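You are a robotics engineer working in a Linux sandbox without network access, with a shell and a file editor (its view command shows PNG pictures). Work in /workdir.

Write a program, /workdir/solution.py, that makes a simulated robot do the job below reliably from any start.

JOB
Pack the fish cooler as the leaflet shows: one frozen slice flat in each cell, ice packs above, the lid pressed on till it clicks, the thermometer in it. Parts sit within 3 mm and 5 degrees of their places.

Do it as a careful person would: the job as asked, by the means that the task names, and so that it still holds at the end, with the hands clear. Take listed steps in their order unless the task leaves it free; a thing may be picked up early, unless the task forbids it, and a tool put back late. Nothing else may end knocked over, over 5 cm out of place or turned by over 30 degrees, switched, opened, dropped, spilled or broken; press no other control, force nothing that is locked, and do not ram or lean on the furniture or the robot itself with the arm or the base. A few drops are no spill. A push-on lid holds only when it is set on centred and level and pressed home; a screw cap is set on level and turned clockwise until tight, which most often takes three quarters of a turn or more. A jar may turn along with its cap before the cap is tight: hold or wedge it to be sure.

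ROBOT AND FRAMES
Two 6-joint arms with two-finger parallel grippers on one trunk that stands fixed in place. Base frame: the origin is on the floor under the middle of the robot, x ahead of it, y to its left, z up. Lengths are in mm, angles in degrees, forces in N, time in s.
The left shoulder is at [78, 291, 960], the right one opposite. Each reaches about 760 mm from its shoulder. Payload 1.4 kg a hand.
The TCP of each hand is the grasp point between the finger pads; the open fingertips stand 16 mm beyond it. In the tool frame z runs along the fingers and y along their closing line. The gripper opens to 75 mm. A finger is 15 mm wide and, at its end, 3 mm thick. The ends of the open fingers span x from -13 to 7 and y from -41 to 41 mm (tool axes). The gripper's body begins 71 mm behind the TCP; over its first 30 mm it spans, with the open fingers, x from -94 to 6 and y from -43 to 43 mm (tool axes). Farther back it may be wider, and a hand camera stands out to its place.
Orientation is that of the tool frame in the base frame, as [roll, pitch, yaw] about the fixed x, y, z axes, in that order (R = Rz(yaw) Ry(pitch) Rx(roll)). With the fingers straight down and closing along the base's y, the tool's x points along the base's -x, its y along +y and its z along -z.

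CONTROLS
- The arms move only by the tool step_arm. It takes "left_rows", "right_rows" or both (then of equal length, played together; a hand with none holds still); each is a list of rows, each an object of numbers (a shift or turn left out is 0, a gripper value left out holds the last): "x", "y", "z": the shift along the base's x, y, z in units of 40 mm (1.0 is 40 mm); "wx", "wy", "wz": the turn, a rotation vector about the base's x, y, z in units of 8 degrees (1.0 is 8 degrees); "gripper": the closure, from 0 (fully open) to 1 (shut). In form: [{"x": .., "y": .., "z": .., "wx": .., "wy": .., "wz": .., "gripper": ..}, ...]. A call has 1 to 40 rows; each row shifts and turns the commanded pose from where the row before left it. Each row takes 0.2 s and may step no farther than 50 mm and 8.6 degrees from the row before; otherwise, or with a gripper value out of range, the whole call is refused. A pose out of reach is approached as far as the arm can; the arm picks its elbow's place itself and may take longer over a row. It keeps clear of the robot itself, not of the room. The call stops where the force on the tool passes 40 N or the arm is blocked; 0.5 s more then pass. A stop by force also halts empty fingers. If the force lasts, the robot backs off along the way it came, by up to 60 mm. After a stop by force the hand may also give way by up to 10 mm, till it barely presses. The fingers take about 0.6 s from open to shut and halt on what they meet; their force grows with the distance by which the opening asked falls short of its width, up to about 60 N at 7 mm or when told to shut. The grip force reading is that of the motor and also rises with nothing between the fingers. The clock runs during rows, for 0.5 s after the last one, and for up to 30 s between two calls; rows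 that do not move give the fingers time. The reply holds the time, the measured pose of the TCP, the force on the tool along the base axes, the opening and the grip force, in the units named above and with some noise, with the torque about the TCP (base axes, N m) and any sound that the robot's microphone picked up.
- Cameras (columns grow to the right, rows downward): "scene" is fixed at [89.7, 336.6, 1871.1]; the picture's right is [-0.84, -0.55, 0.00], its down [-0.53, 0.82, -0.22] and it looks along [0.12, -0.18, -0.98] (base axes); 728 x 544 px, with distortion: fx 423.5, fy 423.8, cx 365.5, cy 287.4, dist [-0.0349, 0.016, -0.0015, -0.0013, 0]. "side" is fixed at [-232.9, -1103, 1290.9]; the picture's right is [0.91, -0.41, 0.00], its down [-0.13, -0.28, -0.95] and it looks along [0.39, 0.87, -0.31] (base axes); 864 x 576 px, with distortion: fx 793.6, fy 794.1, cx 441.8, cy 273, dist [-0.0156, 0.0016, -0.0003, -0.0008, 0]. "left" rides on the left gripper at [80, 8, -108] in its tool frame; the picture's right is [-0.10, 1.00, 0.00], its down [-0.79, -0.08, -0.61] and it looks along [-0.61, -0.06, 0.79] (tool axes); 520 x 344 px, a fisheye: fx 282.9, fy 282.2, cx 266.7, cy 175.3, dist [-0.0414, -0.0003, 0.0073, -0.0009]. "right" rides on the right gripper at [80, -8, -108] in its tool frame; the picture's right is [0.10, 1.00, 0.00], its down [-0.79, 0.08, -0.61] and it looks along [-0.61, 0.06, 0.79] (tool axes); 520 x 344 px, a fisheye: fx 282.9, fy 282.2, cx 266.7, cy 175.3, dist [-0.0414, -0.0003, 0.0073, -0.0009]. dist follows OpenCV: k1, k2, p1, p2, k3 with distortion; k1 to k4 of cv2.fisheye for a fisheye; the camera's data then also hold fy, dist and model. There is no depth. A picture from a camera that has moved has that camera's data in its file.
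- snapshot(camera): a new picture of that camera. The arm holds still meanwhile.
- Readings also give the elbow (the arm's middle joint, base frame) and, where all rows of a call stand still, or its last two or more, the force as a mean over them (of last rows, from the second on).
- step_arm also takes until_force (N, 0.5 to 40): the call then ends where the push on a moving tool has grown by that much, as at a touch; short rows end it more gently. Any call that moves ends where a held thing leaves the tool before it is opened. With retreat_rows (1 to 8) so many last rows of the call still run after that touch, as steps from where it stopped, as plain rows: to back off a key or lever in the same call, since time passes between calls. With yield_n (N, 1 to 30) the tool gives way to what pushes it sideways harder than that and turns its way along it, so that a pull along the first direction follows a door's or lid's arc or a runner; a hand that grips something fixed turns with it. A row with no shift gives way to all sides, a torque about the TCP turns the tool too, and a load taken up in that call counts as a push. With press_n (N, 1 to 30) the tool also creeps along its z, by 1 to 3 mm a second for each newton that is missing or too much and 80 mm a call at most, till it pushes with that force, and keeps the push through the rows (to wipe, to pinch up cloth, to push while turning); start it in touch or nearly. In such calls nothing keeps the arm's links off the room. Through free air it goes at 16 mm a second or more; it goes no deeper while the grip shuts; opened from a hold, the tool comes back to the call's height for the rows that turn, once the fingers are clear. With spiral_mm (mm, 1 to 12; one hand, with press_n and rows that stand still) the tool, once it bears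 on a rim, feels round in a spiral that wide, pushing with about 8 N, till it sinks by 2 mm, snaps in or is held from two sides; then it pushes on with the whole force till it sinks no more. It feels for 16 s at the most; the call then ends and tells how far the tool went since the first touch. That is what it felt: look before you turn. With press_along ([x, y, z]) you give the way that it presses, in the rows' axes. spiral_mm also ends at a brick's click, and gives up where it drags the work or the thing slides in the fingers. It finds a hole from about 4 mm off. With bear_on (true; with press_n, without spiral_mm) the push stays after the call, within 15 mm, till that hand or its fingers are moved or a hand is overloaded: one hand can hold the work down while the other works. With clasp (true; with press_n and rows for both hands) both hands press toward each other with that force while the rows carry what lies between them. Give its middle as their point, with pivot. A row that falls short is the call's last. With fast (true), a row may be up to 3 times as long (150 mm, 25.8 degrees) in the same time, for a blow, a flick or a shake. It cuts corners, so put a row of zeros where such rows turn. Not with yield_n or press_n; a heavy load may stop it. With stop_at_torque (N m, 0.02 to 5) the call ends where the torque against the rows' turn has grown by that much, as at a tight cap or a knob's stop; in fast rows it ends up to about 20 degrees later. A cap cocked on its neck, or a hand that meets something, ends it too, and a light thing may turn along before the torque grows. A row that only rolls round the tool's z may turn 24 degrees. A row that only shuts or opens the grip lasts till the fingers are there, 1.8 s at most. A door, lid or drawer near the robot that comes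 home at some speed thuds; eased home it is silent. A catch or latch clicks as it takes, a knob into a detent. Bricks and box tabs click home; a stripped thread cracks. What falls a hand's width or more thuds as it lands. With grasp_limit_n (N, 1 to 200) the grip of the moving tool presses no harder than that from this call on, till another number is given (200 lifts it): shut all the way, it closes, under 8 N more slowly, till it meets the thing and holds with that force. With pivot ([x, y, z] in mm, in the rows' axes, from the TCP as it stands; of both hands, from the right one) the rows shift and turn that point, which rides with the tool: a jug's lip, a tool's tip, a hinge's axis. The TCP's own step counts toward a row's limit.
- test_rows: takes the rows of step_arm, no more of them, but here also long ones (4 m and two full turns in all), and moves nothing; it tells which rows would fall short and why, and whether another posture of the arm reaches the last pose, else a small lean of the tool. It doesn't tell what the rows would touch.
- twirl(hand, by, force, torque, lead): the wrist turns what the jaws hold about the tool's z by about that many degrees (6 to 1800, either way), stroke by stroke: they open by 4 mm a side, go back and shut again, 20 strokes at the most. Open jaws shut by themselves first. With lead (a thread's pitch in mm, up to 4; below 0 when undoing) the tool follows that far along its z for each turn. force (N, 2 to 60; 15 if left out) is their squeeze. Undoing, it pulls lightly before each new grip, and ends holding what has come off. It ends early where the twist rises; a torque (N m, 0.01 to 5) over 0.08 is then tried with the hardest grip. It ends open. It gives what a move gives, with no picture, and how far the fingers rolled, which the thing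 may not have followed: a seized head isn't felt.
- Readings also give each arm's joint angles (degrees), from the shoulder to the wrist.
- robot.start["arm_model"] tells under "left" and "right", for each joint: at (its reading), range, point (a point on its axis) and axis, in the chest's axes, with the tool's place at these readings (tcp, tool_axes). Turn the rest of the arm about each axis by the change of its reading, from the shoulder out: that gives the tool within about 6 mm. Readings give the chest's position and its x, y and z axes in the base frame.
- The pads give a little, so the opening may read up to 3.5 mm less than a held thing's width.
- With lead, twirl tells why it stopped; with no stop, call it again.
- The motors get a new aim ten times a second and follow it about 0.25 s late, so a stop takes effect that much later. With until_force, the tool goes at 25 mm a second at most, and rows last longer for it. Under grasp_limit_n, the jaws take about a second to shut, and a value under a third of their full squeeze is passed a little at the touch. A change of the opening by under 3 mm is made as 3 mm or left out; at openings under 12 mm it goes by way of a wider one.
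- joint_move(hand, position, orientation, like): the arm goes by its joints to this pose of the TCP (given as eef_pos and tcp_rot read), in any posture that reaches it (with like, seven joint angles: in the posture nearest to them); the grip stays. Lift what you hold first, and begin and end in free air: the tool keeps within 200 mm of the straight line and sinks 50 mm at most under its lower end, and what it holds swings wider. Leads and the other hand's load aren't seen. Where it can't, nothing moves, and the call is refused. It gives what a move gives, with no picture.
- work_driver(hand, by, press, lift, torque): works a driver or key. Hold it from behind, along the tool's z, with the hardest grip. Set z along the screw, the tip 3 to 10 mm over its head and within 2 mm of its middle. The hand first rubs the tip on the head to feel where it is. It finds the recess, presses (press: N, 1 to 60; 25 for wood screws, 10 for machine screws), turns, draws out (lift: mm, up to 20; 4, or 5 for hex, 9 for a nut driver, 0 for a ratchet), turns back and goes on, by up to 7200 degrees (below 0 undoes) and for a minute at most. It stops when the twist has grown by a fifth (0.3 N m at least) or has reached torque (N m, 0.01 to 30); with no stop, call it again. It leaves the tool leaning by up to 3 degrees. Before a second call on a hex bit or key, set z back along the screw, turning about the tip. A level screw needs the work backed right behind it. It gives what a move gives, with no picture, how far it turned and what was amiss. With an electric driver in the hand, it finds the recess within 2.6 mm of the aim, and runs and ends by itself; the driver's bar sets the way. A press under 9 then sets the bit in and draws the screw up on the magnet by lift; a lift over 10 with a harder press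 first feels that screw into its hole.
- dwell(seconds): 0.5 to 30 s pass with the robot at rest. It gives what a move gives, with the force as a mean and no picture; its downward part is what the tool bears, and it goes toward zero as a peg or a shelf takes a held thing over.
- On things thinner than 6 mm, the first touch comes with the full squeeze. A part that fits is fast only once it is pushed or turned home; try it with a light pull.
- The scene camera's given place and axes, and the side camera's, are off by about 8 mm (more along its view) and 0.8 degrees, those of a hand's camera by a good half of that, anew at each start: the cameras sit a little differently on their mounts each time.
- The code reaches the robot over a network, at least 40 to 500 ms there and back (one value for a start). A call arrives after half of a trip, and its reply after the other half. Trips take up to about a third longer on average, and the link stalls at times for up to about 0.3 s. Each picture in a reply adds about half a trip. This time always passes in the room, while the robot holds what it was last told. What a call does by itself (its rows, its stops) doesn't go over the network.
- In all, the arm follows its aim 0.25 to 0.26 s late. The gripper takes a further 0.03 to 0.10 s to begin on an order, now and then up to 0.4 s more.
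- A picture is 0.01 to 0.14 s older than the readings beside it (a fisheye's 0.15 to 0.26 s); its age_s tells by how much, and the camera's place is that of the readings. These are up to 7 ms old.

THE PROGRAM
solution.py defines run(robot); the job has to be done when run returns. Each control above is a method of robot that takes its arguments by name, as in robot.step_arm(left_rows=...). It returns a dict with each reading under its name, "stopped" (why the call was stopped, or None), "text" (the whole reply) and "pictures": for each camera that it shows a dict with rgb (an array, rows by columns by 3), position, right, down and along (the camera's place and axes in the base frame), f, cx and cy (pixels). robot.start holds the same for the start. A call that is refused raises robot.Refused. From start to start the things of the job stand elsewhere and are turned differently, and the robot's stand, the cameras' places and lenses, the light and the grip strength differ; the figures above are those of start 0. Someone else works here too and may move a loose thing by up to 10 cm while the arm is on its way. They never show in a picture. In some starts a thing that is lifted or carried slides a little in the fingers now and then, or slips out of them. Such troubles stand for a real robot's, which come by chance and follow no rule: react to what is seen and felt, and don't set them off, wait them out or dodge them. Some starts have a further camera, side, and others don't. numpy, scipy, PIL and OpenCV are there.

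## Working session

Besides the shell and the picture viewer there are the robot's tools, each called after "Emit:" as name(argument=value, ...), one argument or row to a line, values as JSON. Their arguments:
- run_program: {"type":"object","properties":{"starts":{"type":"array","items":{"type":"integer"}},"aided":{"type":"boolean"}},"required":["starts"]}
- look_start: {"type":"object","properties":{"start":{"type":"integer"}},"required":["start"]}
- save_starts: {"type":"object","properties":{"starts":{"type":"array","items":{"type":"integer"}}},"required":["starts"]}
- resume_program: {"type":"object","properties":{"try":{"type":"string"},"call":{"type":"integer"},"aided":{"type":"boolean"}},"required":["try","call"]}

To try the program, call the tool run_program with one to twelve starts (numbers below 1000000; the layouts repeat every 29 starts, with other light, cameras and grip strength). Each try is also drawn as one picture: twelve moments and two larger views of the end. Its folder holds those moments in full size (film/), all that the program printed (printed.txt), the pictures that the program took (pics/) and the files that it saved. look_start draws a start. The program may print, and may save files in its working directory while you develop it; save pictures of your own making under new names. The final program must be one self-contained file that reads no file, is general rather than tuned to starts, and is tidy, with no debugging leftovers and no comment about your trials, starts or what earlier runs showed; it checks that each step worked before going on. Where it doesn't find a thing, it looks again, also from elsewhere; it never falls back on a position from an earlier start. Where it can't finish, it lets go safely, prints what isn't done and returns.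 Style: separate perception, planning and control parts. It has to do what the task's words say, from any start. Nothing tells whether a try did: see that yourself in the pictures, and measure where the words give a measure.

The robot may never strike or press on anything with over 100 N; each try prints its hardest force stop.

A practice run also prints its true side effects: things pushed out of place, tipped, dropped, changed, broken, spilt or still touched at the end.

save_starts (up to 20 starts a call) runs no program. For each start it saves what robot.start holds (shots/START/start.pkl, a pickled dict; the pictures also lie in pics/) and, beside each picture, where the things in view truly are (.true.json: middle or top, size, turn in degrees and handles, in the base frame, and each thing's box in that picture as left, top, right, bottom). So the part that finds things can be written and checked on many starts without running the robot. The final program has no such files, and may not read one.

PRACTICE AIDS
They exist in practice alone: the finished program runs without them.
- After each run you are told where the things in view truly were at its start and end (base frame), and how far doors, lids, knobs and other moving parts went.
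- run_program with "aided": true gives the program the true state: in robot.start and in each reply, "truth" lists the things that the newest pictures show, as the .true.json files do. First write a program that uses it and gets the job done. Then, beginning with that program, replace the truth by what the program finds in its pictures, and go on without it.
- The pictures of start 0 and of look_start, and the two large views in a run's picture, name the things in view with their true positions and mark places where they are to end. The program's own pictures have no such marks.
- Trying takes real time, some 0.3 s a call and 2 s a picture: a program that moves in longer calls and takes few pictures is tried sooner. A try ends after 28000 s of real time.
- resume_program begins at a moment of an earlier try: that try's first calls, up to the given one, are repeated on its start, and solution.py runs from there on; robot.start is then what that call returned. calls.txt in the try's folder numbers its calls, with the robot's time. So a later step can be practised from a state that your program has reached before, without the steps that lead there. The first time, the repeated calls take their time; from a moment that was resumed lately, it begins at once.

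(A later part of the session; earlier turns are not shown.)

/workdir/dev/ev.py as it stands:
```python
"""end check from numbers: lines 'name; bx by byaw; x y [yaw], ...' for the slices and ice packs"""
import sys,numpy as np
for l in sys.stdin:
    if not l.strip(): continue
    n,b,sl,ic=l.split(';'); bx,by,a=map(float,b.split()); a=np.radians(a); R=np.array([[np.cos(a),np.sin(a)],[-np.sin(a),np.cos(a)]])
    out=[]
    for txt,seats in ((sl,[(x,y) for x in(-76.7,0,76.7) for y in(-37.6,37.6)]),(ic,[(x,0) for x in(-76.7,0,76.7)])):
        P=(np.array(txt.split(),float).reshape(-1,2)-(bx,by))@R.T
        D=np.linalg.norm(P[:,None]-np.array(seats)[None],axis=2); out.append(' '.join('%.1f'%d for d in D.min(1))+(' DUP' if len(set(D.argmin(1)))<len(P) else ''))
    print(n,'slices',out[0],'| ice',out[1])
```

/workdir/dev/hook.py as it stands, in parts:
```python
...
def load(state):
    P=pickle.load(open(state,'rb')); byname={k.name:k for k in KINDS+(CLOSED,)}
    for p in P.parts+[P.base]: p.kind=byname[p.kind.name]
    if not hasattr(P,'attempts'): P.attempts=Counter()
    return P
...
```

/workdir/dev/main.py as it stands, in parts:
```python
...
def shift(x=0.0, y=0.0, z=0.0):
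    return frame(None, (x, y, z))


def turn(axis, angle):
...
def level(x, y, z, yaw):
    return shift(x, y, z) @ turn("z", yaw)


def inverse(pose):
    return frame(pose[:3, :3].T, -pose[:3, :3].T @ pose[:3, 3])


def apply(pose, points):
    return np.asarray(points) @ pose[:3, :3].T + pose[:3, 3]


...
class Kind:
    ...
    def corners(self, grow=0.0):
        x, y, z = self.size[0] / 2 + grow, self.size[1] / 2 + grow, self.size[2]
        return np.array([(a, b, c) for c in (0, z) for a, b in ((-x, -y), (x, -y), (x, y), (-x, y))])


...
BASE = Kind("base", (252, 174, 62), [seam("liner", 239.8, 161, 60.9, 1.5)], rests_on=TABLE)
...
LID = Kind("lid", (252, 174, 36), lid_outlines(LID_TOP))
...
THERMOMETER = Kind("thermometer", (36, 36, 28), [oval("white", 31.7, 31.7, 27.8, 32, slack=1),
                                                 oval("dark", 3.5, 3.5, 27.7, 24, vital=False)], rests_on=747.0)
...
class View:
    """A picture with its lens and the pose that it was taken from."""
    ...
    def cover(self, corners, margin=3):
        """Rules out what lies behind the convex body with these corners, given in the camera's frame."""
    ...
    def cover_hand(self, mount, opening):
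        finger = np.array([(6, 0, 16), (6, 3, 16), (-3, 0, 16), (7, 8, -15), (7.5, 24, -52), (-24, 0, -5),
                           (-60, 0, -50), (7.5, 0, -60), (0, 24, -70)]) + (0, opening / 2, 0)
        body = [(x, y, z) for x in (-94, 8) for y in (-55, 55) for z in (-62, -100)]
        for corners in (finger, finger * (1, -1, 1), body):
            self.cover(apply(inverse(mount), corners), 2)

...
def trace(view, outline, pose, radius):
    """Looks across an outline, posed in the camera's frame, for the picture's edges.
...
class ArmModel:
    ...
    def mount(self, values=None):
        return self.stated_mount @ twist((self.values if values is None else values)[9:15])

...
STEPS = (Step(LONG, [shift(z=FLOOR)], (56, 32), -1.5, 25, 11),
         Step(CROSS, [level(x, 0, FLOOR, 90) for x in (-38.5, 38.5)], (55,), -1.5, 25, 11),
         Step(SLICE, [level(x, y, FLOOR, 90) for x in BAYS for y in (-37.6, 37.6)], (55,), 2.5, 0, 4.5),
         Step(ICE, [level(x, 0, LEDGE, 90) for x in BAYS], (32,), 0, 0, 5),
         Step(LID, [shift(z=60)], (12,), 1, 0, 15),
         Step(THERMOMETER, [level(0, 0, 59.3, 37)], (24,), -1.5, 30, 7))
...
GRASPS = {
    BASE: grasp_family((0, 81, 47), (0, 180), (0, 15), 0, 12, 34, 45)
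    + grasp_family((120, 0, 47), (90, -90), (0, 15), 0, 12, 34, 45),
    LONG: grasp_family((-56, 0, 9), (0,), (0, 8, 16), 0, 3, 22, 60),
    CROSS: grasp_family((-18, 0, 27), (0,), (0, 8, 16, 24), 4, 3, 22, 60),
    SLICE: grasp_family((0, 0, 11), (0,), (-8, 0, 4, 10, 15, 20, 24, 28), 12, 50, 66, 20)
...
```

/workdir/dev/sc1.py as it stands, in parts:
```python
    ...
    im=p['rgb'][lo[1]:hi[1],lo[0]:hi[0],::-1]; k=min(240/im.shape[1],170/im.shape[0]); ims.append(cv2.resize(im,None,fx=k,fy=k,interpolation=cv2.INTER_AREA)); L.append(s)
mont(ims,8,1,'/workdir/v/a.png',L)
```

Emit:
run_program(
  starts=[1016,1049,1050,1031,1036,1039,1043,1024],
)

```text
start 1016: the program ran to its end; ended at 1758 s after 1282 calls; force stops 0; side effects: none; picture: runs/045_start1016/film.png
truly, at the start (base frame, mm): blue cooler base middle [406.0, 290.0, 771.0], turned 172.0 degrees; long divider middle [332.0, 580.0, 756.0], turned -90.0 degrees; cross divider middle [292.0, 625.0, 765.0], turned -90.0 degrees; cross divider middle [252.0, 625.0, 765.0], turned -90.0 degrees; frozen fish slice middle [258.0, 89.0, 753.0], turned -86.0 degrees; frozen fish slice middle [262.0, 13.0, 753.0], turned -4.0 degrees; frozen fish slice middle [246.0, -95.0, 753.0], turned -91.0 degrees; frozen fish slice middle [340.0, 84.0, 753.0], turned -103.0 degrees; frozen fish slice middle [335.0, -8.0, 753.0], turned -89.0 degrees; frozen fish slice middle [330.0, -99.0, 753.0], turned 82.0 degrees; ice pack middle [471.0, 76.0, 754.0], turned -94.0 degrees; ice pack middle [465.0, -16.0, 754.0], turned -94.0 degrees; ice pack middle [459.0, -107.0, 754.0], turned -94.0 degrees; round thermometer middle [272.0, 490.0, 761.0], turned -90.0 degrees; white cooler lid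 middle [460.0, 580.0, 762.0], turned -90.0 degrees; right fish tray middle [378.0, -10.0, 745.0], turned -94.0 degrees
truly, at the end (base frame, mm): blue cooler base middle [398.0, 281.0, 771.0], turned 168.0 degrees; long divider middle [399.0, 281.0, 764.0], turned 168.0 degrees; cross divider middle [361.0, 289.0, 773.0], turned -102.0 degrees; cross divider middle [437.0, 272.0, 773.0], turned -102.0 degrees; frozen fish slice middle [316.0, 261.0, 761.0], turned -13.0 degrees; frozen fish slice middle [481.0, 301.0, 761.0], turned -12.0 degrees; frozen fish slice middle [332.0, 335.0, 761.0], turned 168.0 degrees; frozen fish slice middle [407.0, 318.0, 761.0], turned 168.0 degrees; frozen fish slice middle [468.0, 230.0, 761.0], turned -12.0 degrees; frozen fish slice middle [390.0, 245.0, 761.0], turned 168.0 degrees; ice pack middle [473.0, 267.0, 786.0], turned -12.0 degrees; ice pack middle [398.0, 283.0, 786.0], turned -12.0 degrees; ice pack middle [323.0, 298.0, 786.0], turned -11.0 degrees; round thermometer middle [399.0, 281.0, 813.0], turned 169.0 degrees; white cooler lid middle [398.0, 281.0, 816.0], turned -12.0 degrees; left fish tray middle [390.0, 580.0, 752.0], turned -90.0 degrees
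Setback: the left hand was stopped (stopped in row 9 (left hand): the held thing left the tool; the commanded pose is now the measured one).
The cooler is packed.

start 1049: the program ran to its end; ended at 1675 s after 1294 calls; force stops 0; side effects: none; picture: runs/045_start1049/film.png
truly, at the start (base frame, mm): blue cooler base middle [595.0, 130.0, 771.0], turned -92.0 degrees; long divider middle [475.0, 431.0, 756.0], turned -88.0 degrees; cross divider middle [434.0, 475.0, 765.0], turned -88.0 degrees; cross divider middle [394.0, 473.0, 765.0], turned -88.0 degrees; frozen fish slice middle [403.0, -93.0, 753.0], turned -82.0 degrees; frozen fish slice middle [404.0, -185.0, 753.0], turned -96.0 degrees; frozen fish slice middle [390.0, -293.0, 753.0], turned 150.0 degrees; frozen fish slice middle [486.0, -92.0, 753.0], turned -99.0 degrees; frozen fish slice middle [487.0, -184.0, 753.0], turned -85.0 degrees; frozen fish slice middle [488.0, -276.0, 753.0], turned 86.0 degrees; ice pack middle [617.0, -91.0, 754.0], turned -90.0 degrees; ice pack middle [617.0, -183.0, 754.0], turned -90.0 degrees; ice pack middle [618.0, -275.0, 754.0], turned -90.0 degrees; round thermometer middle [418.0, 339.0, 761.0], turned -88.0 degrees; white cooler lid middle [603.0, 434.0, 762.0], turned -88.0 degrees; left fish tray middle [535.0, 433.0, 752.0], turned -88.0 degrees
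truly, at the end (base frame, mm): blue cooler base middle [519.0, 133.0, 771.0], turned -92.0 degrees; long divider middle [519.0, 133.0, 764.0], turned -92.0 degrees; cross divider middle [518.0, 94.0, 773.0], turned 178.0 degrees; cross divider middle [521.0, 171.0, 773.0], turned 178.0 degrees; frozen fish slice middle [557.0, 132.0, 761.0], turned -91.0 degrees; frozen fish slice middle [561.0, 207.0, 761.0], turned -92.0 degrees; frozen fish slice middle [483.0, 211.0, 761.0], turned -93.0 degrees; frozen fish slice middle [553.0, 55.0, 761.0], turned -92.0 degrees; frozen fish slice middle [480.0, 134.0, 761.0], turned -92.0 degrees; frozen fish slice middle [478.0, 59.0, 761.0], turned 88.0 degrees; ice pack middle [516.0, 58.0, 786.0], turned -92.0 degrees; ice pack middle [520.0, 133.0, 786.0], turned -92.0 degrees; ice pack middle [523.0, 210.0, 786.0], turned -92.0 degrees; round thermometer middle [520.0, 133.0, 813.0], turned -93.0 degrees; white cooler lid middle [519.0, 133.0, 816.0], turned -93.0 degrees; left fish tray middle [535.0, 433.0, 752.0], turned -88.0 degrees
Setback: the slice is not under the hand.
Setback: the slice does not lie as expected.
The cooler is packed.

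start 1050: the program ran to its end; ended at 1876 s after 1311 calls; force stops 0; side effects: none; picture: runs/045_start1050/film.png
truly, at the start (base frame, mm): blue cooler base middle [580.0, 125.0, 771.0], turned -91.0 degrees; long divider middle [457.0, 417.0, 756.0], turned -90.0 degrees; cross divider middle [417.0, 462.0, 765.0], turned -90.0 degrees; cross divider middle [377.0, 462.0, 765.0], turned -90.0 degrees; frozen fish slice middle [412.0, -77.0, 753.0], turned -85.0 degrees; frozen fish slice middle [408.0, -169.0, 753.0], turned -99.0 degrees; frozen fish slice middle [403.0, -261.0, 753.0], turned -90.0 degrees; frozen fish slice middle [495.0, -82.0, 753.0], turned -102.0 degrees; frozen fish slice middle [490.0, -173.0, 753.0], turned -88.0 degrees; frozen fish slice middle [486.0, -265.0, 753.0], turned 83.0 degrees; ice pack middle [626.0, -88.0, 754.0], turned -93.0 degrees; ice pack middle [621.0, -180.0, 754.0], turned -93.0 degrees; ice pack middle [616.0, -272.0, 754.0], turned -93.0 degrees; round thermometer middle [397.0, 327.0, 761.0], turned -90.0 degrees; white cooler lid middle [585.0, 417.0, 762.0], turned -90.0 degrees; right fish tray middle [534.0, -175.0, 745.0], turned -93.0 degrees
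truly, at the end (base frame, mm): blue cooler base middle [521.0, 129.0, 771.0], turned -92.0 degrees; long divider middle [520.0, 129.0, 764.0], turned 88.0 degrees; cross divider middle [522.0, 167.0, 773.0], turned 178.0 degrees; cross divider middle [520.0, 91.0, 773.0], turned 178.0 degrees; frozen fish slice middle [559.0, 128.0, 761.0], turned -92.0 degrees; frozen fish slice middle [556.0, 52.0, 761.0], turned -92.0 degrees; frozen fish slice middle [481.0, 53.0, 761.0], turned -92.0 degrees; frozen fish slice middle [482.0, 131.0, 761.0], turned -91.0 degrees; frozen fish slice middle [561.0, 203.0, 761.0], turned -91.0 degrees; frozen fish slice middle [486.0, 206.0, 761.0], turned 87.0 degrees; ice pack middle [521.0, 129.0, 786.0], turned -92.0 degrees; ice pack middle [522.0, 205.0, 786.0], turned -91.0 degrees; ice pack middle [518.0, 53.0, 786.0], turned -92.0 degrees; round thermometer middle [521.0, 129.0, 813.0], turned -93.0 degrees; white cooler lid middle [521.0, 129.0, 816.0], turned -92.0 degrees; left fish tray middle [516.0, 417.0, 752.0], turned -90.0 degrees
Setback: the slice is not under the hand.
Setback: the slice does not lie as expected.
The cooler is packed.

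start 1031: the program ran to its end; ended at 2538 s after 1502 calls; force stops 0; side effects: none; picture: runs/045_start1031/film.png
truly, at the start (base frame, mm): blue cooler base middle [455.0, 325.0, 771.0], turned -173.0 degrees; long divider middle [363.0, 599.0, 756.0], turned -92.0 degrees; cross divider middle [324.0, 645.0, 765.0], turned -92.0 degrees; cross divider middle [284.0, 646.0, 765.0], turned -92.0 degrees; frozen fish slice middle [294.0, 73.0, 753.0], turned -80.0 degrees; frozen fish slice middle [297.0, -19.0, 753.0], turned -94.0 degrees; frozen fish slice middle [301.0, -111.0, 753.0], turned -85.0 degrees; frozen fish slice middle [377.0, 76.0, 753.0], turned -97.0 degrees; frozen fish slice middle [380.0, -16.0, 753.0], turned -83.0 degrees; frozen fish slice middle [379.0, -128.0, 753.0], turned 91.0 degrees; ice pack middle [507.0, 82.0, 754.0], turned -88.0 degrees; ice pack middle [511.0, -10.0, 754.0], turned -88.0 degrees; ice pack middle [514.0, -102.0, 754.0], turned -88.0 degrees; round thermometer middle [301.0, 510.0, 761.0], turned -92.0 degrees; white cooler lid middle [491.0, 595.0, 762.0], turned -92.0 degrees; right fish tray middle [424.0, -14.0, 745.0], turned -88.0 degrees
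truly, at the end (base frame, mm): blue cooler base middle [443.0, 335.0, 771.0], turned -175.0 degrees; long divider middle [443.0, 335.0, 764.0], turned -175.0 degrees; cross divider middle [482.0, 339.0, 773.0], turned -85.0 degrees; cross divider middle [406.0, 333.0, 773.0], turned -85.0 degrees; frozen fish slice middle [446.0, 296.0, 761.0], turned 4.0 degrees; frozen fish slice middle [364.0, 365.0, 761.0], turned -175.0 degrees; frozen fish slice middle [523.0, 303.0, 761.0], turned -176.0 degrees; frozen fish slice middle [370.0, 290.0, 761.0], turned -175.0 degrees; frozen fish slice middle [441.0, 371.0, 761.0], turned 5.0 degrees; frozen fish slice middle [517.0, 380.0, 761.0], turned -175.0 degrees; ice pack middle [366.0, 328.0, 786.0], turned -176.0 degrees; ice pack middle [445.0, 334.0, 786.0], turned -175.0 degrees; ice pack middle [520.0, 340.0, 786.0], turned -175.0 degrees; round thermometer middle [444.0, 335.0, 813.0], turned -175.0 degrees; white cooler lid middle [443.0, 335.0, 816.0], turned -176.0 degrees; left fish tray middle [423.0, 597.0, 752.0], turned -92.0 degrees
Setback: the slice does not lie as expected.
Setback: the slice does not lie as expected.
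Setback: the left hand was stopped (stopped in row 8 (left hand): the held thing left the tool; the commanded pose is now the measured one).
The cooler is packed.

start 1036: the program ran to its end; ended at 1822 s after 1411 calls; force stops 0; side effects: none; picture: runs/045_start1036/film.png
truly, at the start (base frame, mm): blue cooler base middle [569.0, 308.0, 771.0], turned -94.0 degrees; long divider middle [471.0, 606.0, 756.0], turned -88.0 degrees; cross divider middle [429.0, 649.0, 765.0], turned -88.0 degrees; cross divider middle [389.0, 648.0, 765.0], turned -88.0 degrees; frozen fish slice middle [402.0, 79.0, 753.0], turned -84.0 degrees; frozen fish slice middle [398.0, -13.0, 753.0], turned -98.0 degrees; frozen fish slice middle [395.0, -105.0, 753.0], turned -89.0 degrees; frozen fish slice middle [484.0, 76.0, 753.0], turned -101.0 degrees; frozen fish slice middle [481.0, -16.0, 753.0], turned -87.0 degrees; frozen fish slice middle [479.0, -107.0, 753.0], turned 84.0 degrees; ice pack middle [615.0, 72.0, 754.0], turned -92.0 degrees; ice pack middle [611.0, -20.0, 754.0], turned -92.0 degrees; ice pack middle [608.0, -112.0, 754.0], turned -92.0 degrees; round thermometer middle [415.0, 514.0, 761.0], turned -88.0 degrees; white cooler lid middle [599.0, 612.0, 762.0], turned -88.0 degrees; right fish tray middle [524.0, -17.0, 745.0], turned -92.0 degrees
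truly, at the end (base frame, mm): blue cooler base middle [533.0, 309.0, 771.0], turned -94.0 degrees; long divider middle [533.0, 309.0, 764.0], turned -94.0 degrees; cross divider middle [536.0, 348.0, 773.0], turned 176.0 degrees; cross divider middle [531.0, 270.0, 773.0], turned 176.0 degrees; frozen fish slice middle [496.0, 310.0, 761.0], turned -94.0 degrees; frozen fish slice middle [491.0, 235.0, 761.0], turned -94.0 degrees; frozen fish slice middle [564.0, 230.0, 761.0], turned -93.0 degrees; frozen fish slice middle [500.0, 387.0, 761.0], turned -94.0 degrees; frozen fish slice middle [571.0, 306.0, 761.0], turned -94.0 degrees; frozen fish slice middle [577.0, 383.0, 761.0], turned 86.0 degrees; ice pack middle [527.0, 233.0, 786.0], turned -94.0 degrees; ice pack middle [532.0, 308.0, 786.0], turned -94.0 degrees; ice pack middle [539.0, 386.0, 786.0], turned -94.0 degrees; round thermometer middle [533.0, 308.0, 814.0], turned -94.0 degrees; white cooler lid middle [532.0, 309.0, 817.0], turned -94.0 degrees; left fish tray middle [531.0, 609.0, 752.0], turned -88.0 degrees
Setback: the slice is not under the hand.
Setback: the slice does not lie as expected.
Setback: the cooler is not under the hand.
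Setback: the cooler is not under the hand.
Setback: the cooler is not under the hand.
Setback: the cooler is not under the hand.
Setback: the cooler is not under the hand.
Setback: the cooler is not under the hand.
Setback: the cooler is not under the hand.
Setback: the cooler is not under the hand.
Setback: the cooler is not under the hand.
Setback: the cooler is not under the hand.
Setback: the cooler is not under the hand.
Setback: the cooler is not under the hand.
Setback: the ice pack is not under the hand.
Setback: the cooler is not under the hand.
The cooler is packed.

start 1039: the program ran to its end; ended at 1806 s after 1229 calls; force stops 0; side effects: none; picture: runs/045_start1039/film.png
truly, at the start (base frame, mm): blue cooler base middle [523.0, 186.0, 771.0], turned -5.0 degrees; long divider middle [417.0, 470.0, 756.0], turned -90.0 degrees; cross divider middle [376.0, 515.0, 765.0], turned -90.0 degrees; cross divider middle [336.0, 514.0, 765.0], turned -90.0 degrees; frozen fish slice middle [352.0, -1.0, 753.0], turned -82.0 degrees; frozen fish slice middle [352.0, -93.0, 753.0], turned -96.0 degrees; frozen fish slice middle [357.0, -170.0, 753.0], turned -176.0 degrees; frozen fish slice middle [434.0, 0.0, 753.0], turned -99.0 degrees; frozen fish slice middle [435.0, -92.0, 753.0], turned -85.0 degrees; frozen fish slice middle [436.0, -184.0, 753.0], turned 86.0 degrees; ice pack middle [565.0, 1.0, 754.0], turned -90.0 degrees; ice pack middle [565.0, -91.0, 754.0], turned -90.0 degrees; ice pack middle [566.0, -183.0, 754.0], turned -90.0 degrees; round thermometer middle [357.0, 380.0, 761.0], turned -90.0 degrees; white cooler lid middle [545.0, 470.0, 762.0], turned -90.0 degrees; left fish tray middle [477.0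, 470.0, 752.0], turned -90.0 degrees
truly, at the end (base frame, mm): blue cooler base middle [443.0, 186.0, 771.0], turned -6.0 degrees; long divider middle [443.0, 186.0, 764.0], turned 174.0 degrees; cross divider middle [405.0, 191.0, 773.0], turned -96.0 degrees; cross divider middle [482.0, 183.0, 773.0], turned -96.0 degrees; frozen fish slice middle [448.0, 225.0, 761.0], turned -6.0 degrees; frozen fish slice middle [371.0, 232.0, 761.0], turned 174.0 degrees; frozen fish slice middle [514.0, 139.0, 761.0], turned 175.0 degrees; frozen fish slice middle [438.0, 148.0, 761.0], turned 176.0 degrees; frozen fish slice middle [364.0, 157.0, 761.0], turned -6.0 degrees; frozen fish slice middle [524.0, 216.0, 761.0], turned -6.0 degrees; ice pack middle [442.0, 186.0, 786.0], turned 174.0 degrees; ice pack middle [366.0, 193.0, 786.0], turned -6.0 degrees; ice pack middle [518.0, 178.0, 786.0], turned 174.0 degrees; round thermometer middle [443.0, 187.0, 813.0], turned 174.0 degrees; white cooler lid middle [443.0, 186.0, 816.0], turned 174.0 degrees; left fish tray middle [477.0, 470.0, 752.0], turned -90.0 degrees
Setback: the right hand was stopped (stopped in row 7 (right hand): the held thing left the tool; the commanded pose is now the measured one).
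The cooler is packed.

start 1043: the program ran to its end; ended at 1660 s after 1070 calls; force stops 0; side effects: none; picture: runs/045_start1043/film.png
truly, at the start (base frame, mm): blue cooler base middle [372.0, 135.0, 771.0], turned -86.0 degrees; long divider middle [273.0, 463.0, 756.0], turned -90.0 degrees; cross divider middle [233.0, 508.0, 765.0], turned -90.0 degrees; cross divider middle [193.0, 508.0, 765.0], turned -90.0 degrees; frozen fish slice middle [194.0, -109.0, 753.0], turned -79.0 degrees; frozen fish slice middle [198.0, -201.0, 753.0], turned -93.0 degrees; frozen fish slice middle [211.0, -276.0, 753.0], turned -167.0 degrees; frozen fish slice middle [277.0, -105.0, 753.0], turned -96.0 degrees; frozen fish slice middle [281.0, -197.0, 753.0], turned -82.0 degrees; frozen fish slice middle [286.0, -289.0, 753.0], turned 89.0 degrees; ice pack middle [407.0, -99.0, 754.0], turned -87.0 degrees; ice pack middle [411.0, -191.0, 754.0], turned -87.0 degrees; ice pack middle [416.0, -283.0, 754.0], turned -87.0 degrees; round thermometer middle [213.0, 373.0, 761.0], turned -90.0 degrees; white cooler lid middle [401.0, 463.0, 762.0], turned -90.0 degrees; right fish tray middle [324.0, -195.0, 745.0], turned -87.0 degrees
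truly, at the end (base frame, mm): blue cooler base middle [372.0, 136.0, 771.0], turned -87.0 degrees; long divider middle [372.0, 136.0, 764.0], turned 93.0 degrees; cross divider middle [373.0, 97.0, 773.0], turned -177.0 degrees; cross divider middle [370.0, 175.0, 773.0], turned -177.0 degrees; frozen fish slice middle [331.0, 210.0, 761.0], turned -87.0 degrees; frozen fish slice middle [410.0, 139.0, 761.0], turned -86.0 degrees; frozen fish slice middle [405.0, 214.0, 761.0], turned -86.0 degrees; frozen fish slice middle [335.0, 134.0, 761.0], turned -87.0 degrees; frozen fish slice middle [415.0, 62.0, 761.0], turned -87.0 degrees; frozen fish slice middle [339.0, 58.0, 761.0], turned 92.0 degrees; ice pack middle [369.0, 213.0, 786.0], turned -86.0 degrees; ice pack middle [376.0, 60.0, 786.0], turned -87.0 degrees; ice pack middle [371.0, 137.0, 786.0], turned -87.0 degrees; round thermometer middle [372.0, 137.0, 813.0], turned -88.0 degrees; white cooler lid middle [372.0, 136.0, 816.0], turned -87.0 degrees; left fish tray middle [333.0, 463.0, 752.0], turned -90.0 degrees
Setback: the left hand was stopped (stopped in row 6 (left hand): the held thing left the tool; the commanded pose is now the measured one).
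Setback: the slice is not under the hand.
Setback: the slice does not lie as expected.
Setback: the left hand was stopped (stopped in row 5 (left hand): the held thing left the tool; the commanded pose is now the measured one).
The cooler is packed.

start 1024: the program ran to its end; ended at 1407 s after 1011 calls; force stops 0; side effects: none; picture: runs/045_start1024/film.png
truly, at the start (base frame, mm): blue cooler base middle [435.0, 272.0, 771.0], turned -88.0 degrees; long divider middle [314.0, 584.0, 756.0], turned -92.0 degrees; cross divider middle [275.0, 631.0, 765.0], turned -92.0 degrees; cross divider middle [236.0, 632.0, 765.0], turned -92.0 degrees; frozen fish slice middle [262.0, 46.0, 753.0], turned -83.0 degrees; frozen fish slice middle [260.0, -46.0, 753.0], turned -97.0 degrees; frozen fish slice middle [249.0, -150.0, 753.0], turned 89.0 degrees; frozen fish slice middle [345.0, 44.0, 753.0], turned -100.0 degrees; frozen fish slice middle [343.0, -48.0, 753.0], turned -86.0 degrees; frozen fish slice middle [342.0, -139.0, 753.0], turned 85.0 degrees; ice pack middle [475.0, 42.0, 754.0], turned -91.0 degrees; ice pack middle [473.0, -50.0, 754.0], turned -91.0 degrees; ice pack middle [471.0, -142.0, 754.0], turned -91.0 degrees; round thermometer middle [250.0, 497.0, 761.0], turned -92.0 degrees; white cooler lid middle [441.0, 579.0, 762.0], turned -92.0 degrees; right fish tray middle [386.0, -48.0, 745.0], turned -91.0 degrees
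truly, at the end (base frame, mm): blue cooler base middle [436.0, 271.0, 771.0], turned -88.0 degrees; long divider middle [436.0, 272.0, 764.0], turned -88.0 degrees; cross divider middle [436.0, 311.0, 773.0], turned -178.0 degrees; cross divider middle [437.0, 233.0, 773.0], turned -178.0 degrees; frozen fish slice middle [401.0, 194.0, 761.0], turned -88.0 degrees; frozen fish slice middle [398.0, 270.0, 761.0], turned -88.0 degrees; frozen fish slice middle [474.0, 273.0, 761.0], turned -88.0 degrees; frozen fish slice middle [476.0, 196.0, 761.0], turned -88.0 degrees; frozen fish slice middle [472.0, 349.0, 761.0], turned 92.0 degrees; ice pack middle [440.0, 196.0, 786.0], turned -88.0 degrees; ice pack middle [436.0, 271.0, 786.0], turned -88.0 degrees; ice pack middle [434.0, 347.0, 786.0], turned -88.0 degrees; round thermometer middle [437.0, 272.0, 813.0], turned -88.0 degrees; white cooler lid middle [436.0, 271.0, 816.0], turned -88.0 degrees; left fish tray middle [374.0, 582.0, 752.0], turned -92.0 degrees
Setback: the ice pack is not under the hand.
Setback: the ice pack does not lie as expected.
The cooler is packed.
```

```bash
cd /workdir/dev; python3 ev.py <<EOF
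1016; 398.4 281 168; 316 261 481 301 332 335 407 318 468 230 390 245; 473 267 398 283 323 298
1049; 519.2 133 -92.3; 557 132 561 207 483 211 553 55 480 134 478 59; 516 58 520 133 523 210
1050; 520.8 129 -92; 559 128 556 52 481 53 482 131 561 203 486 206; 521 129 522 205 518 53
1031; 443.4 335.2 -175.3; 446 296 364 365 523 303 370 290 441 371 517 380; 366 328 445 334 520 340
1036; 533 309 -94; 496 310 491 235 564 230 500 387 571 306 577 383; 527 233 532 308 539 386
1039; 443.2 186.4 -6; 448 225 371 232 514 139 438 148 364 157 524 216; 442 186 366 193 518 178
1043; 371.9 136.1 -87; 331 210 410 139 405 214 335 134 415 62 339 58; 369 213 376 60 371 137
1024; 436.3 271.6 -88; 401 194 398 270 474 273 476 196 472 349; 440 196 436 271 434 347
EOF
ls ../runs/045_start1036/pics | wc -l;  ls ../runs/045_start1036/pics | grep png | sort -n | tr '\n' ' ' | sed 's/.png//g; s/_left/L/g; s/_right/R/g'
```

```text
1016 slices 0.9 0.9 1.5 0.8 3.0 1.0 | ice 2.0 2.0 1.1
1049 slices 0.6 1.6 1.7 0.7 1.7 1.3 | ice 1.6 0.8 0.8
1050 slices 0.7 1.0 0.8 1.4 1.3 1.0 | ice 0.2 1.6 0.7
1031 slices 1.8 1.4 1.0 1.4 1.8 1.1 | ice 1.3 2.0 1.5
1036 slices 1.7 0.9 1.2 1.4 0.6 1.1 | ice 0.8 1.4 0.8
1039 slices 1.5 0.2 2.5 1.6 1.0 0.6 | ice 1.3 1.7 1.5
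1043 slices 1.0 1.1 0.8 0.7 1.6 0.8 | ice 1.2 0.5 1.3
1024 slices 0.5 0.8 0.2 0.6 1.0 | ice 1.5 0.7 1.3
370
000L 000R 000_scene 000_side 004_scene 008_scene 011R 014R 017R 020R 022R 025R 029L 032L 034L 037L 039L 042L 045L 048L 050L 053L 055L 059L 062L 077L 080L 085L 098L 118L 124L 146L 149L 152L 156L 173L 195L 232L 236L 238L 253L 274L 308L 310L 313L 316L 326L 330L 345L 347L 350L 378L 380L 383L 414L 417L 420L 432L 436L 457L 459L 463L 483L 485L 489L 511L 513L 516L 543L 546L 550L 565L 568L 586L 589L 594L 597L 599L 602L 613L 616L 640L 642L 646L 687L 689L 692L 735L 738L 740L 749L 757L 772L 776R 779R 788R 804L 807L 824L 827L 847L 849L 851L 853L 855L 857L 859L 862L 892L 894L 897L 925L 928L 931L 962L 965L 968L 980L 985L 987L 992L 994L 1002L 1004L 1008L 1010L 1028L 1032L 1046L 1050L 1052L 1055L 1057L 1060L 1062L 1066L 1068L 1084L 1088L 1101L 1104L 1106L 1109L 1111L 1114L 1116L 1119L 1121L 1135L 1139L 1142L 1146L 1161L 1166L 1168L 1174L 1201L 1205R 1208R 1219R 1234L 1237L 1250L 1254L 1287L 1291R 1295R 1308R 1323L 1328L 1340L 1346L 1371L 1373L 1375L 1378L 1380L 1392L 1396L 1413L 1436L 1439L 1450L 1452L 1475L 
```

View /workdir/runs/045_start1036/film.png

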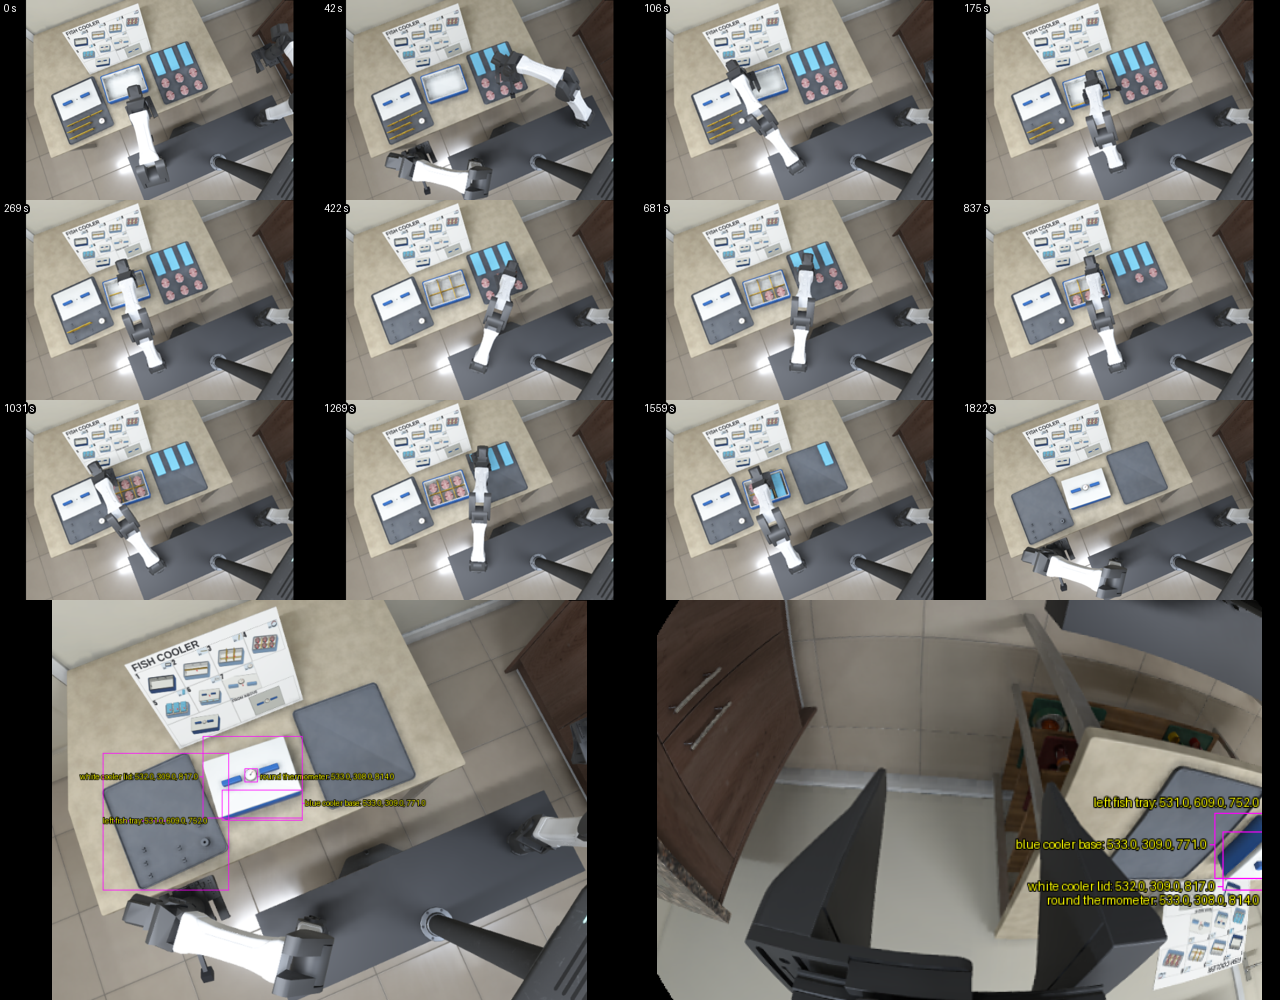

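```bash
cd /workdir/dev; cat > mp.py <<EOF
"""montage of a run's own pictures: mp.py cols scale RUN:12L,13R ..."""
import sys,cv2,numpy as np
cols,s=int(sys.argv[1]),float(sys.argv[2]); T=[]
for a in sys.argv[3:]:
    r,ns=a.split(':')
    for n in ns.split(','):
        f=f"../runs/{r}/pics/{int(n[:-1]):03d}_{dict(L='left',R='right',S='scene')[n[-1]]}.png"
        im=cv2.resize(cv2.imread(f),(int(520*s),int(344*s)),interpolation=cv2.INTER_CUBIC if s>1 else cv2.INTER_AREA)
        cv2.putText(im,r[9:]+' '+n,(4,16),0,.55,(0,255,0),2); T.append(im)
while len(T)%cols: T.append(T[0]*0)
cv2.imwrite('/workdir/v/a.png',np.vstack([np.hstack(T[i:i+cols]) for i in range(0,len(T),cols)]))
EOF
python3 mp.py 3 .85 045_start1036:1050L,1052L,1057L,1104L,1109L,1121L,1139L,1146L,1168L
for r in 045_start1016 045_start1024 044_start1028; do echo $r; ls ../runs/$r/pics | grep png | sort -n | tail -62 | tr '\n' ' ' | sed 's/.png//g; s/_left/L/g; s/_right/R/g'; echo; done; cat ../runs/045_start1036/pics/1052_left.json
```

```text
045_start1016
816L 830L 834L 850L 852L 854L 856L 858L 860L 862L 864L 866L 869L 900L 902L 905L 938L 940L 943L 970L 973L 977L 992L 995L 1022L 1024L 1027L 1055L 1058L 1060L 1078L 1082L 1104L 1106L 1109L 1134L 1136L 1139L 1141L 1154L 1157L 1184L 1186L 1188L 1190L 1192L 1194L 1197L 1225L 1228L 1231L 1244L 1247L 1250L 1261L 1264L 1274L 1297L 1300L 1312L 1316L 1345L 
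045_start1024
568L 571L 589L 592L 594L 604L 607L 625L 628L 630L 643L 649L 663L 665L 667L 669L 671L 673L 675L 678L 704L 707L 710L 725L 728L 753L 755L 758L 762L 765L 768L 771L 782L 786L 810L 814R 816R 832R 854L 858L 869L 872L 898L 900L 902L 904L 906L 909L 935L 937L 941L 967L 970L 973L 984L 987L 1001L 1023L 1026L 1036L 1041L 1071L 
044_start1028
561R 564R 568R 571R 573R 575R 590R 610L 612L 625L 628L 646L 648L 650L 654R 656R 659R 662L 664L 667L 689L 691L 696R 699R 713R 716R 743R 746R 748R 763R 769R 803R 805R 809L 832R 834R 837L 859R 861R 864L 888R 891R 895R 911R 933L 938L 950L 954L 979R 981R 986L 988L 991L 995L 1008L 1012L 1020L 1044L 1046L 1058L 1062L 1092L 
{"position": [333.8, 260.5, 929.4], "right": [0.1791, 0.982, 0.0596], "down": [0.2936, -0.1112, 0.9495], "along": [0.939, -0.1525, -0.3083], "f": 282.9, "cx": 266.7, "cy": 175.3, "fy": 282.2, "dist": [-0.0414, -0.0003, 0.0073, -0.0009], "model": "fisheye", "age_s": 0.225}
```

View /workdir/v/a.png

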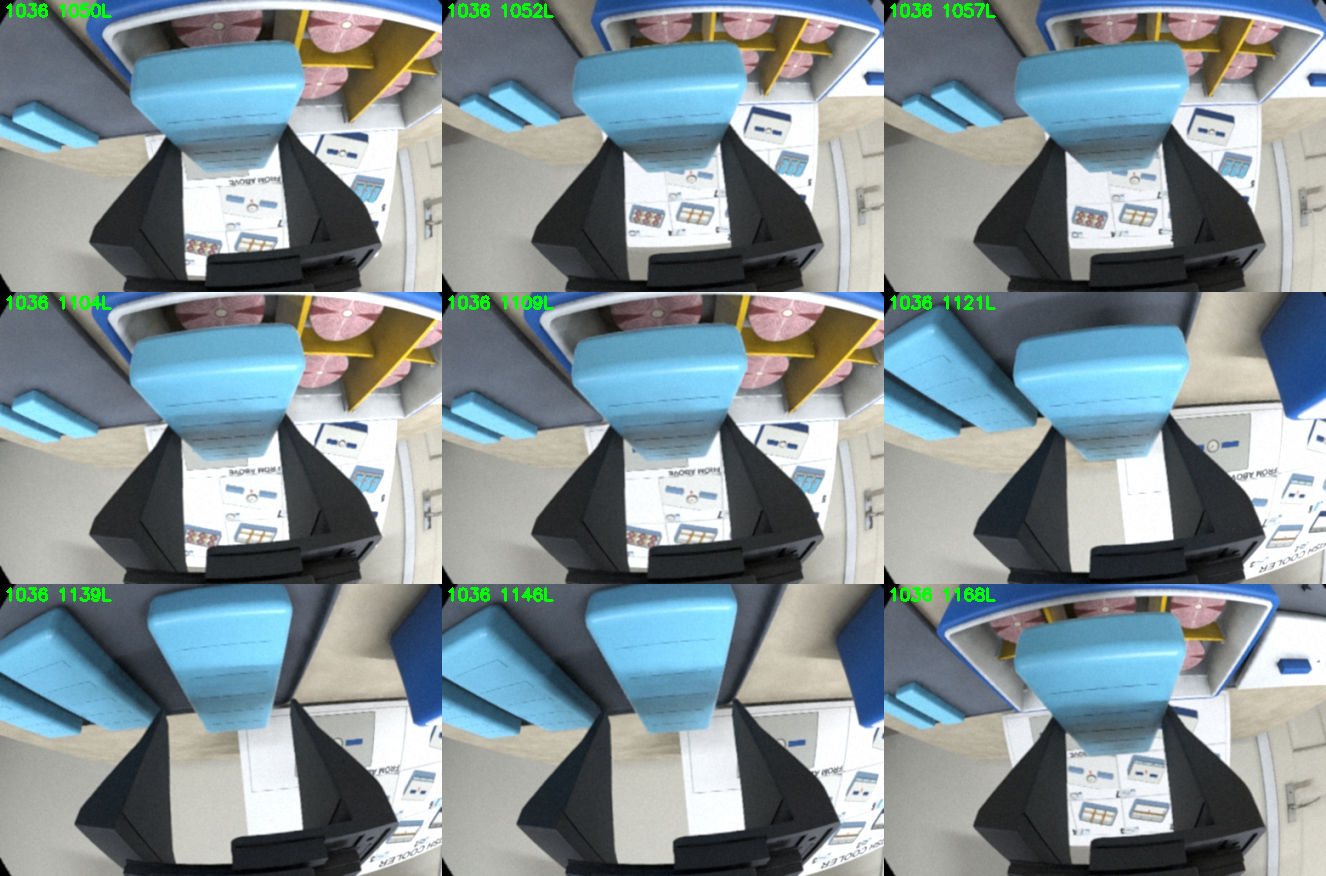

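```bash
cd /workdir/dev; export OMP_NUM_THREADS=1 OPENBLAS_NUM_THREADS=1; cat > z18.py <<EOF
import pickle,glob,sys,re,numpy as np
from main import *
d=pickle.load(open('../runs/043_start213/raw/040.pkl','rb')); m=d['model']; print(m.hand)
base=level(500,200,740,90)
for step in STEPS:
    k=step.kind
    if k in (LID,THERMOMETER): continue
    res={}
    for g in GRASPS[k]:
        if not g.fits_cooler: continue
        for i,seat in enumerate(step.seats):
            for goal in (seat,seat@turn('z',180)):
                tool=shift(z=step.stations[-1]+2)@base@goal@g.tool
                v=View(d['pic'],tool@m.mount()); v.cover_hand(m.mount(),g.width)
                v.cover(apply(inverse(m.mount())@inverse(g.tool),k.corners(1)))
                iv=trace(v,BASE.outlines[0],inverse(v.pose)@base,2)[3]
                res.setdefault(g.tilt,[]).append(iv.mean())
    print(k.name,{t:'%.2f-%.2f'%(min(x),max(x)) for t,x in res.items()})
EOF
python3 z18.py; python3 mp.py 3 .85 045_start1024:667L,675L,771L,902L,906L,937L 044_start1028:979R,986L,991L 045_start1016:864L,1106L,1136L
```

```text
left
long divider {0: '0.56-0.56', 8: '0.58-0.58', 16: '0.65-0.65'}
cross divider {0: '0.83-0.83', 8: '0.85-0.86', 16: '0.87-0.88', 24: '0.90-0.90'}
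slice {-8: '0.41-0.63', 0: '0.38-0.66', 4: '0.37-0.66', 10: '0.37-0.78', 15: '0.38-0.79', 20: '0.38-0.80', 24: '0.38-0.82', 28: '0.40-0.82'}
ice pack {0: '0.47-0.62', 8: '0.45-0.62', 15: '0.39-0.59', 22: '0.37-0.62', 30: '0.44-0.69', 38: '0.35-0.70'}
```

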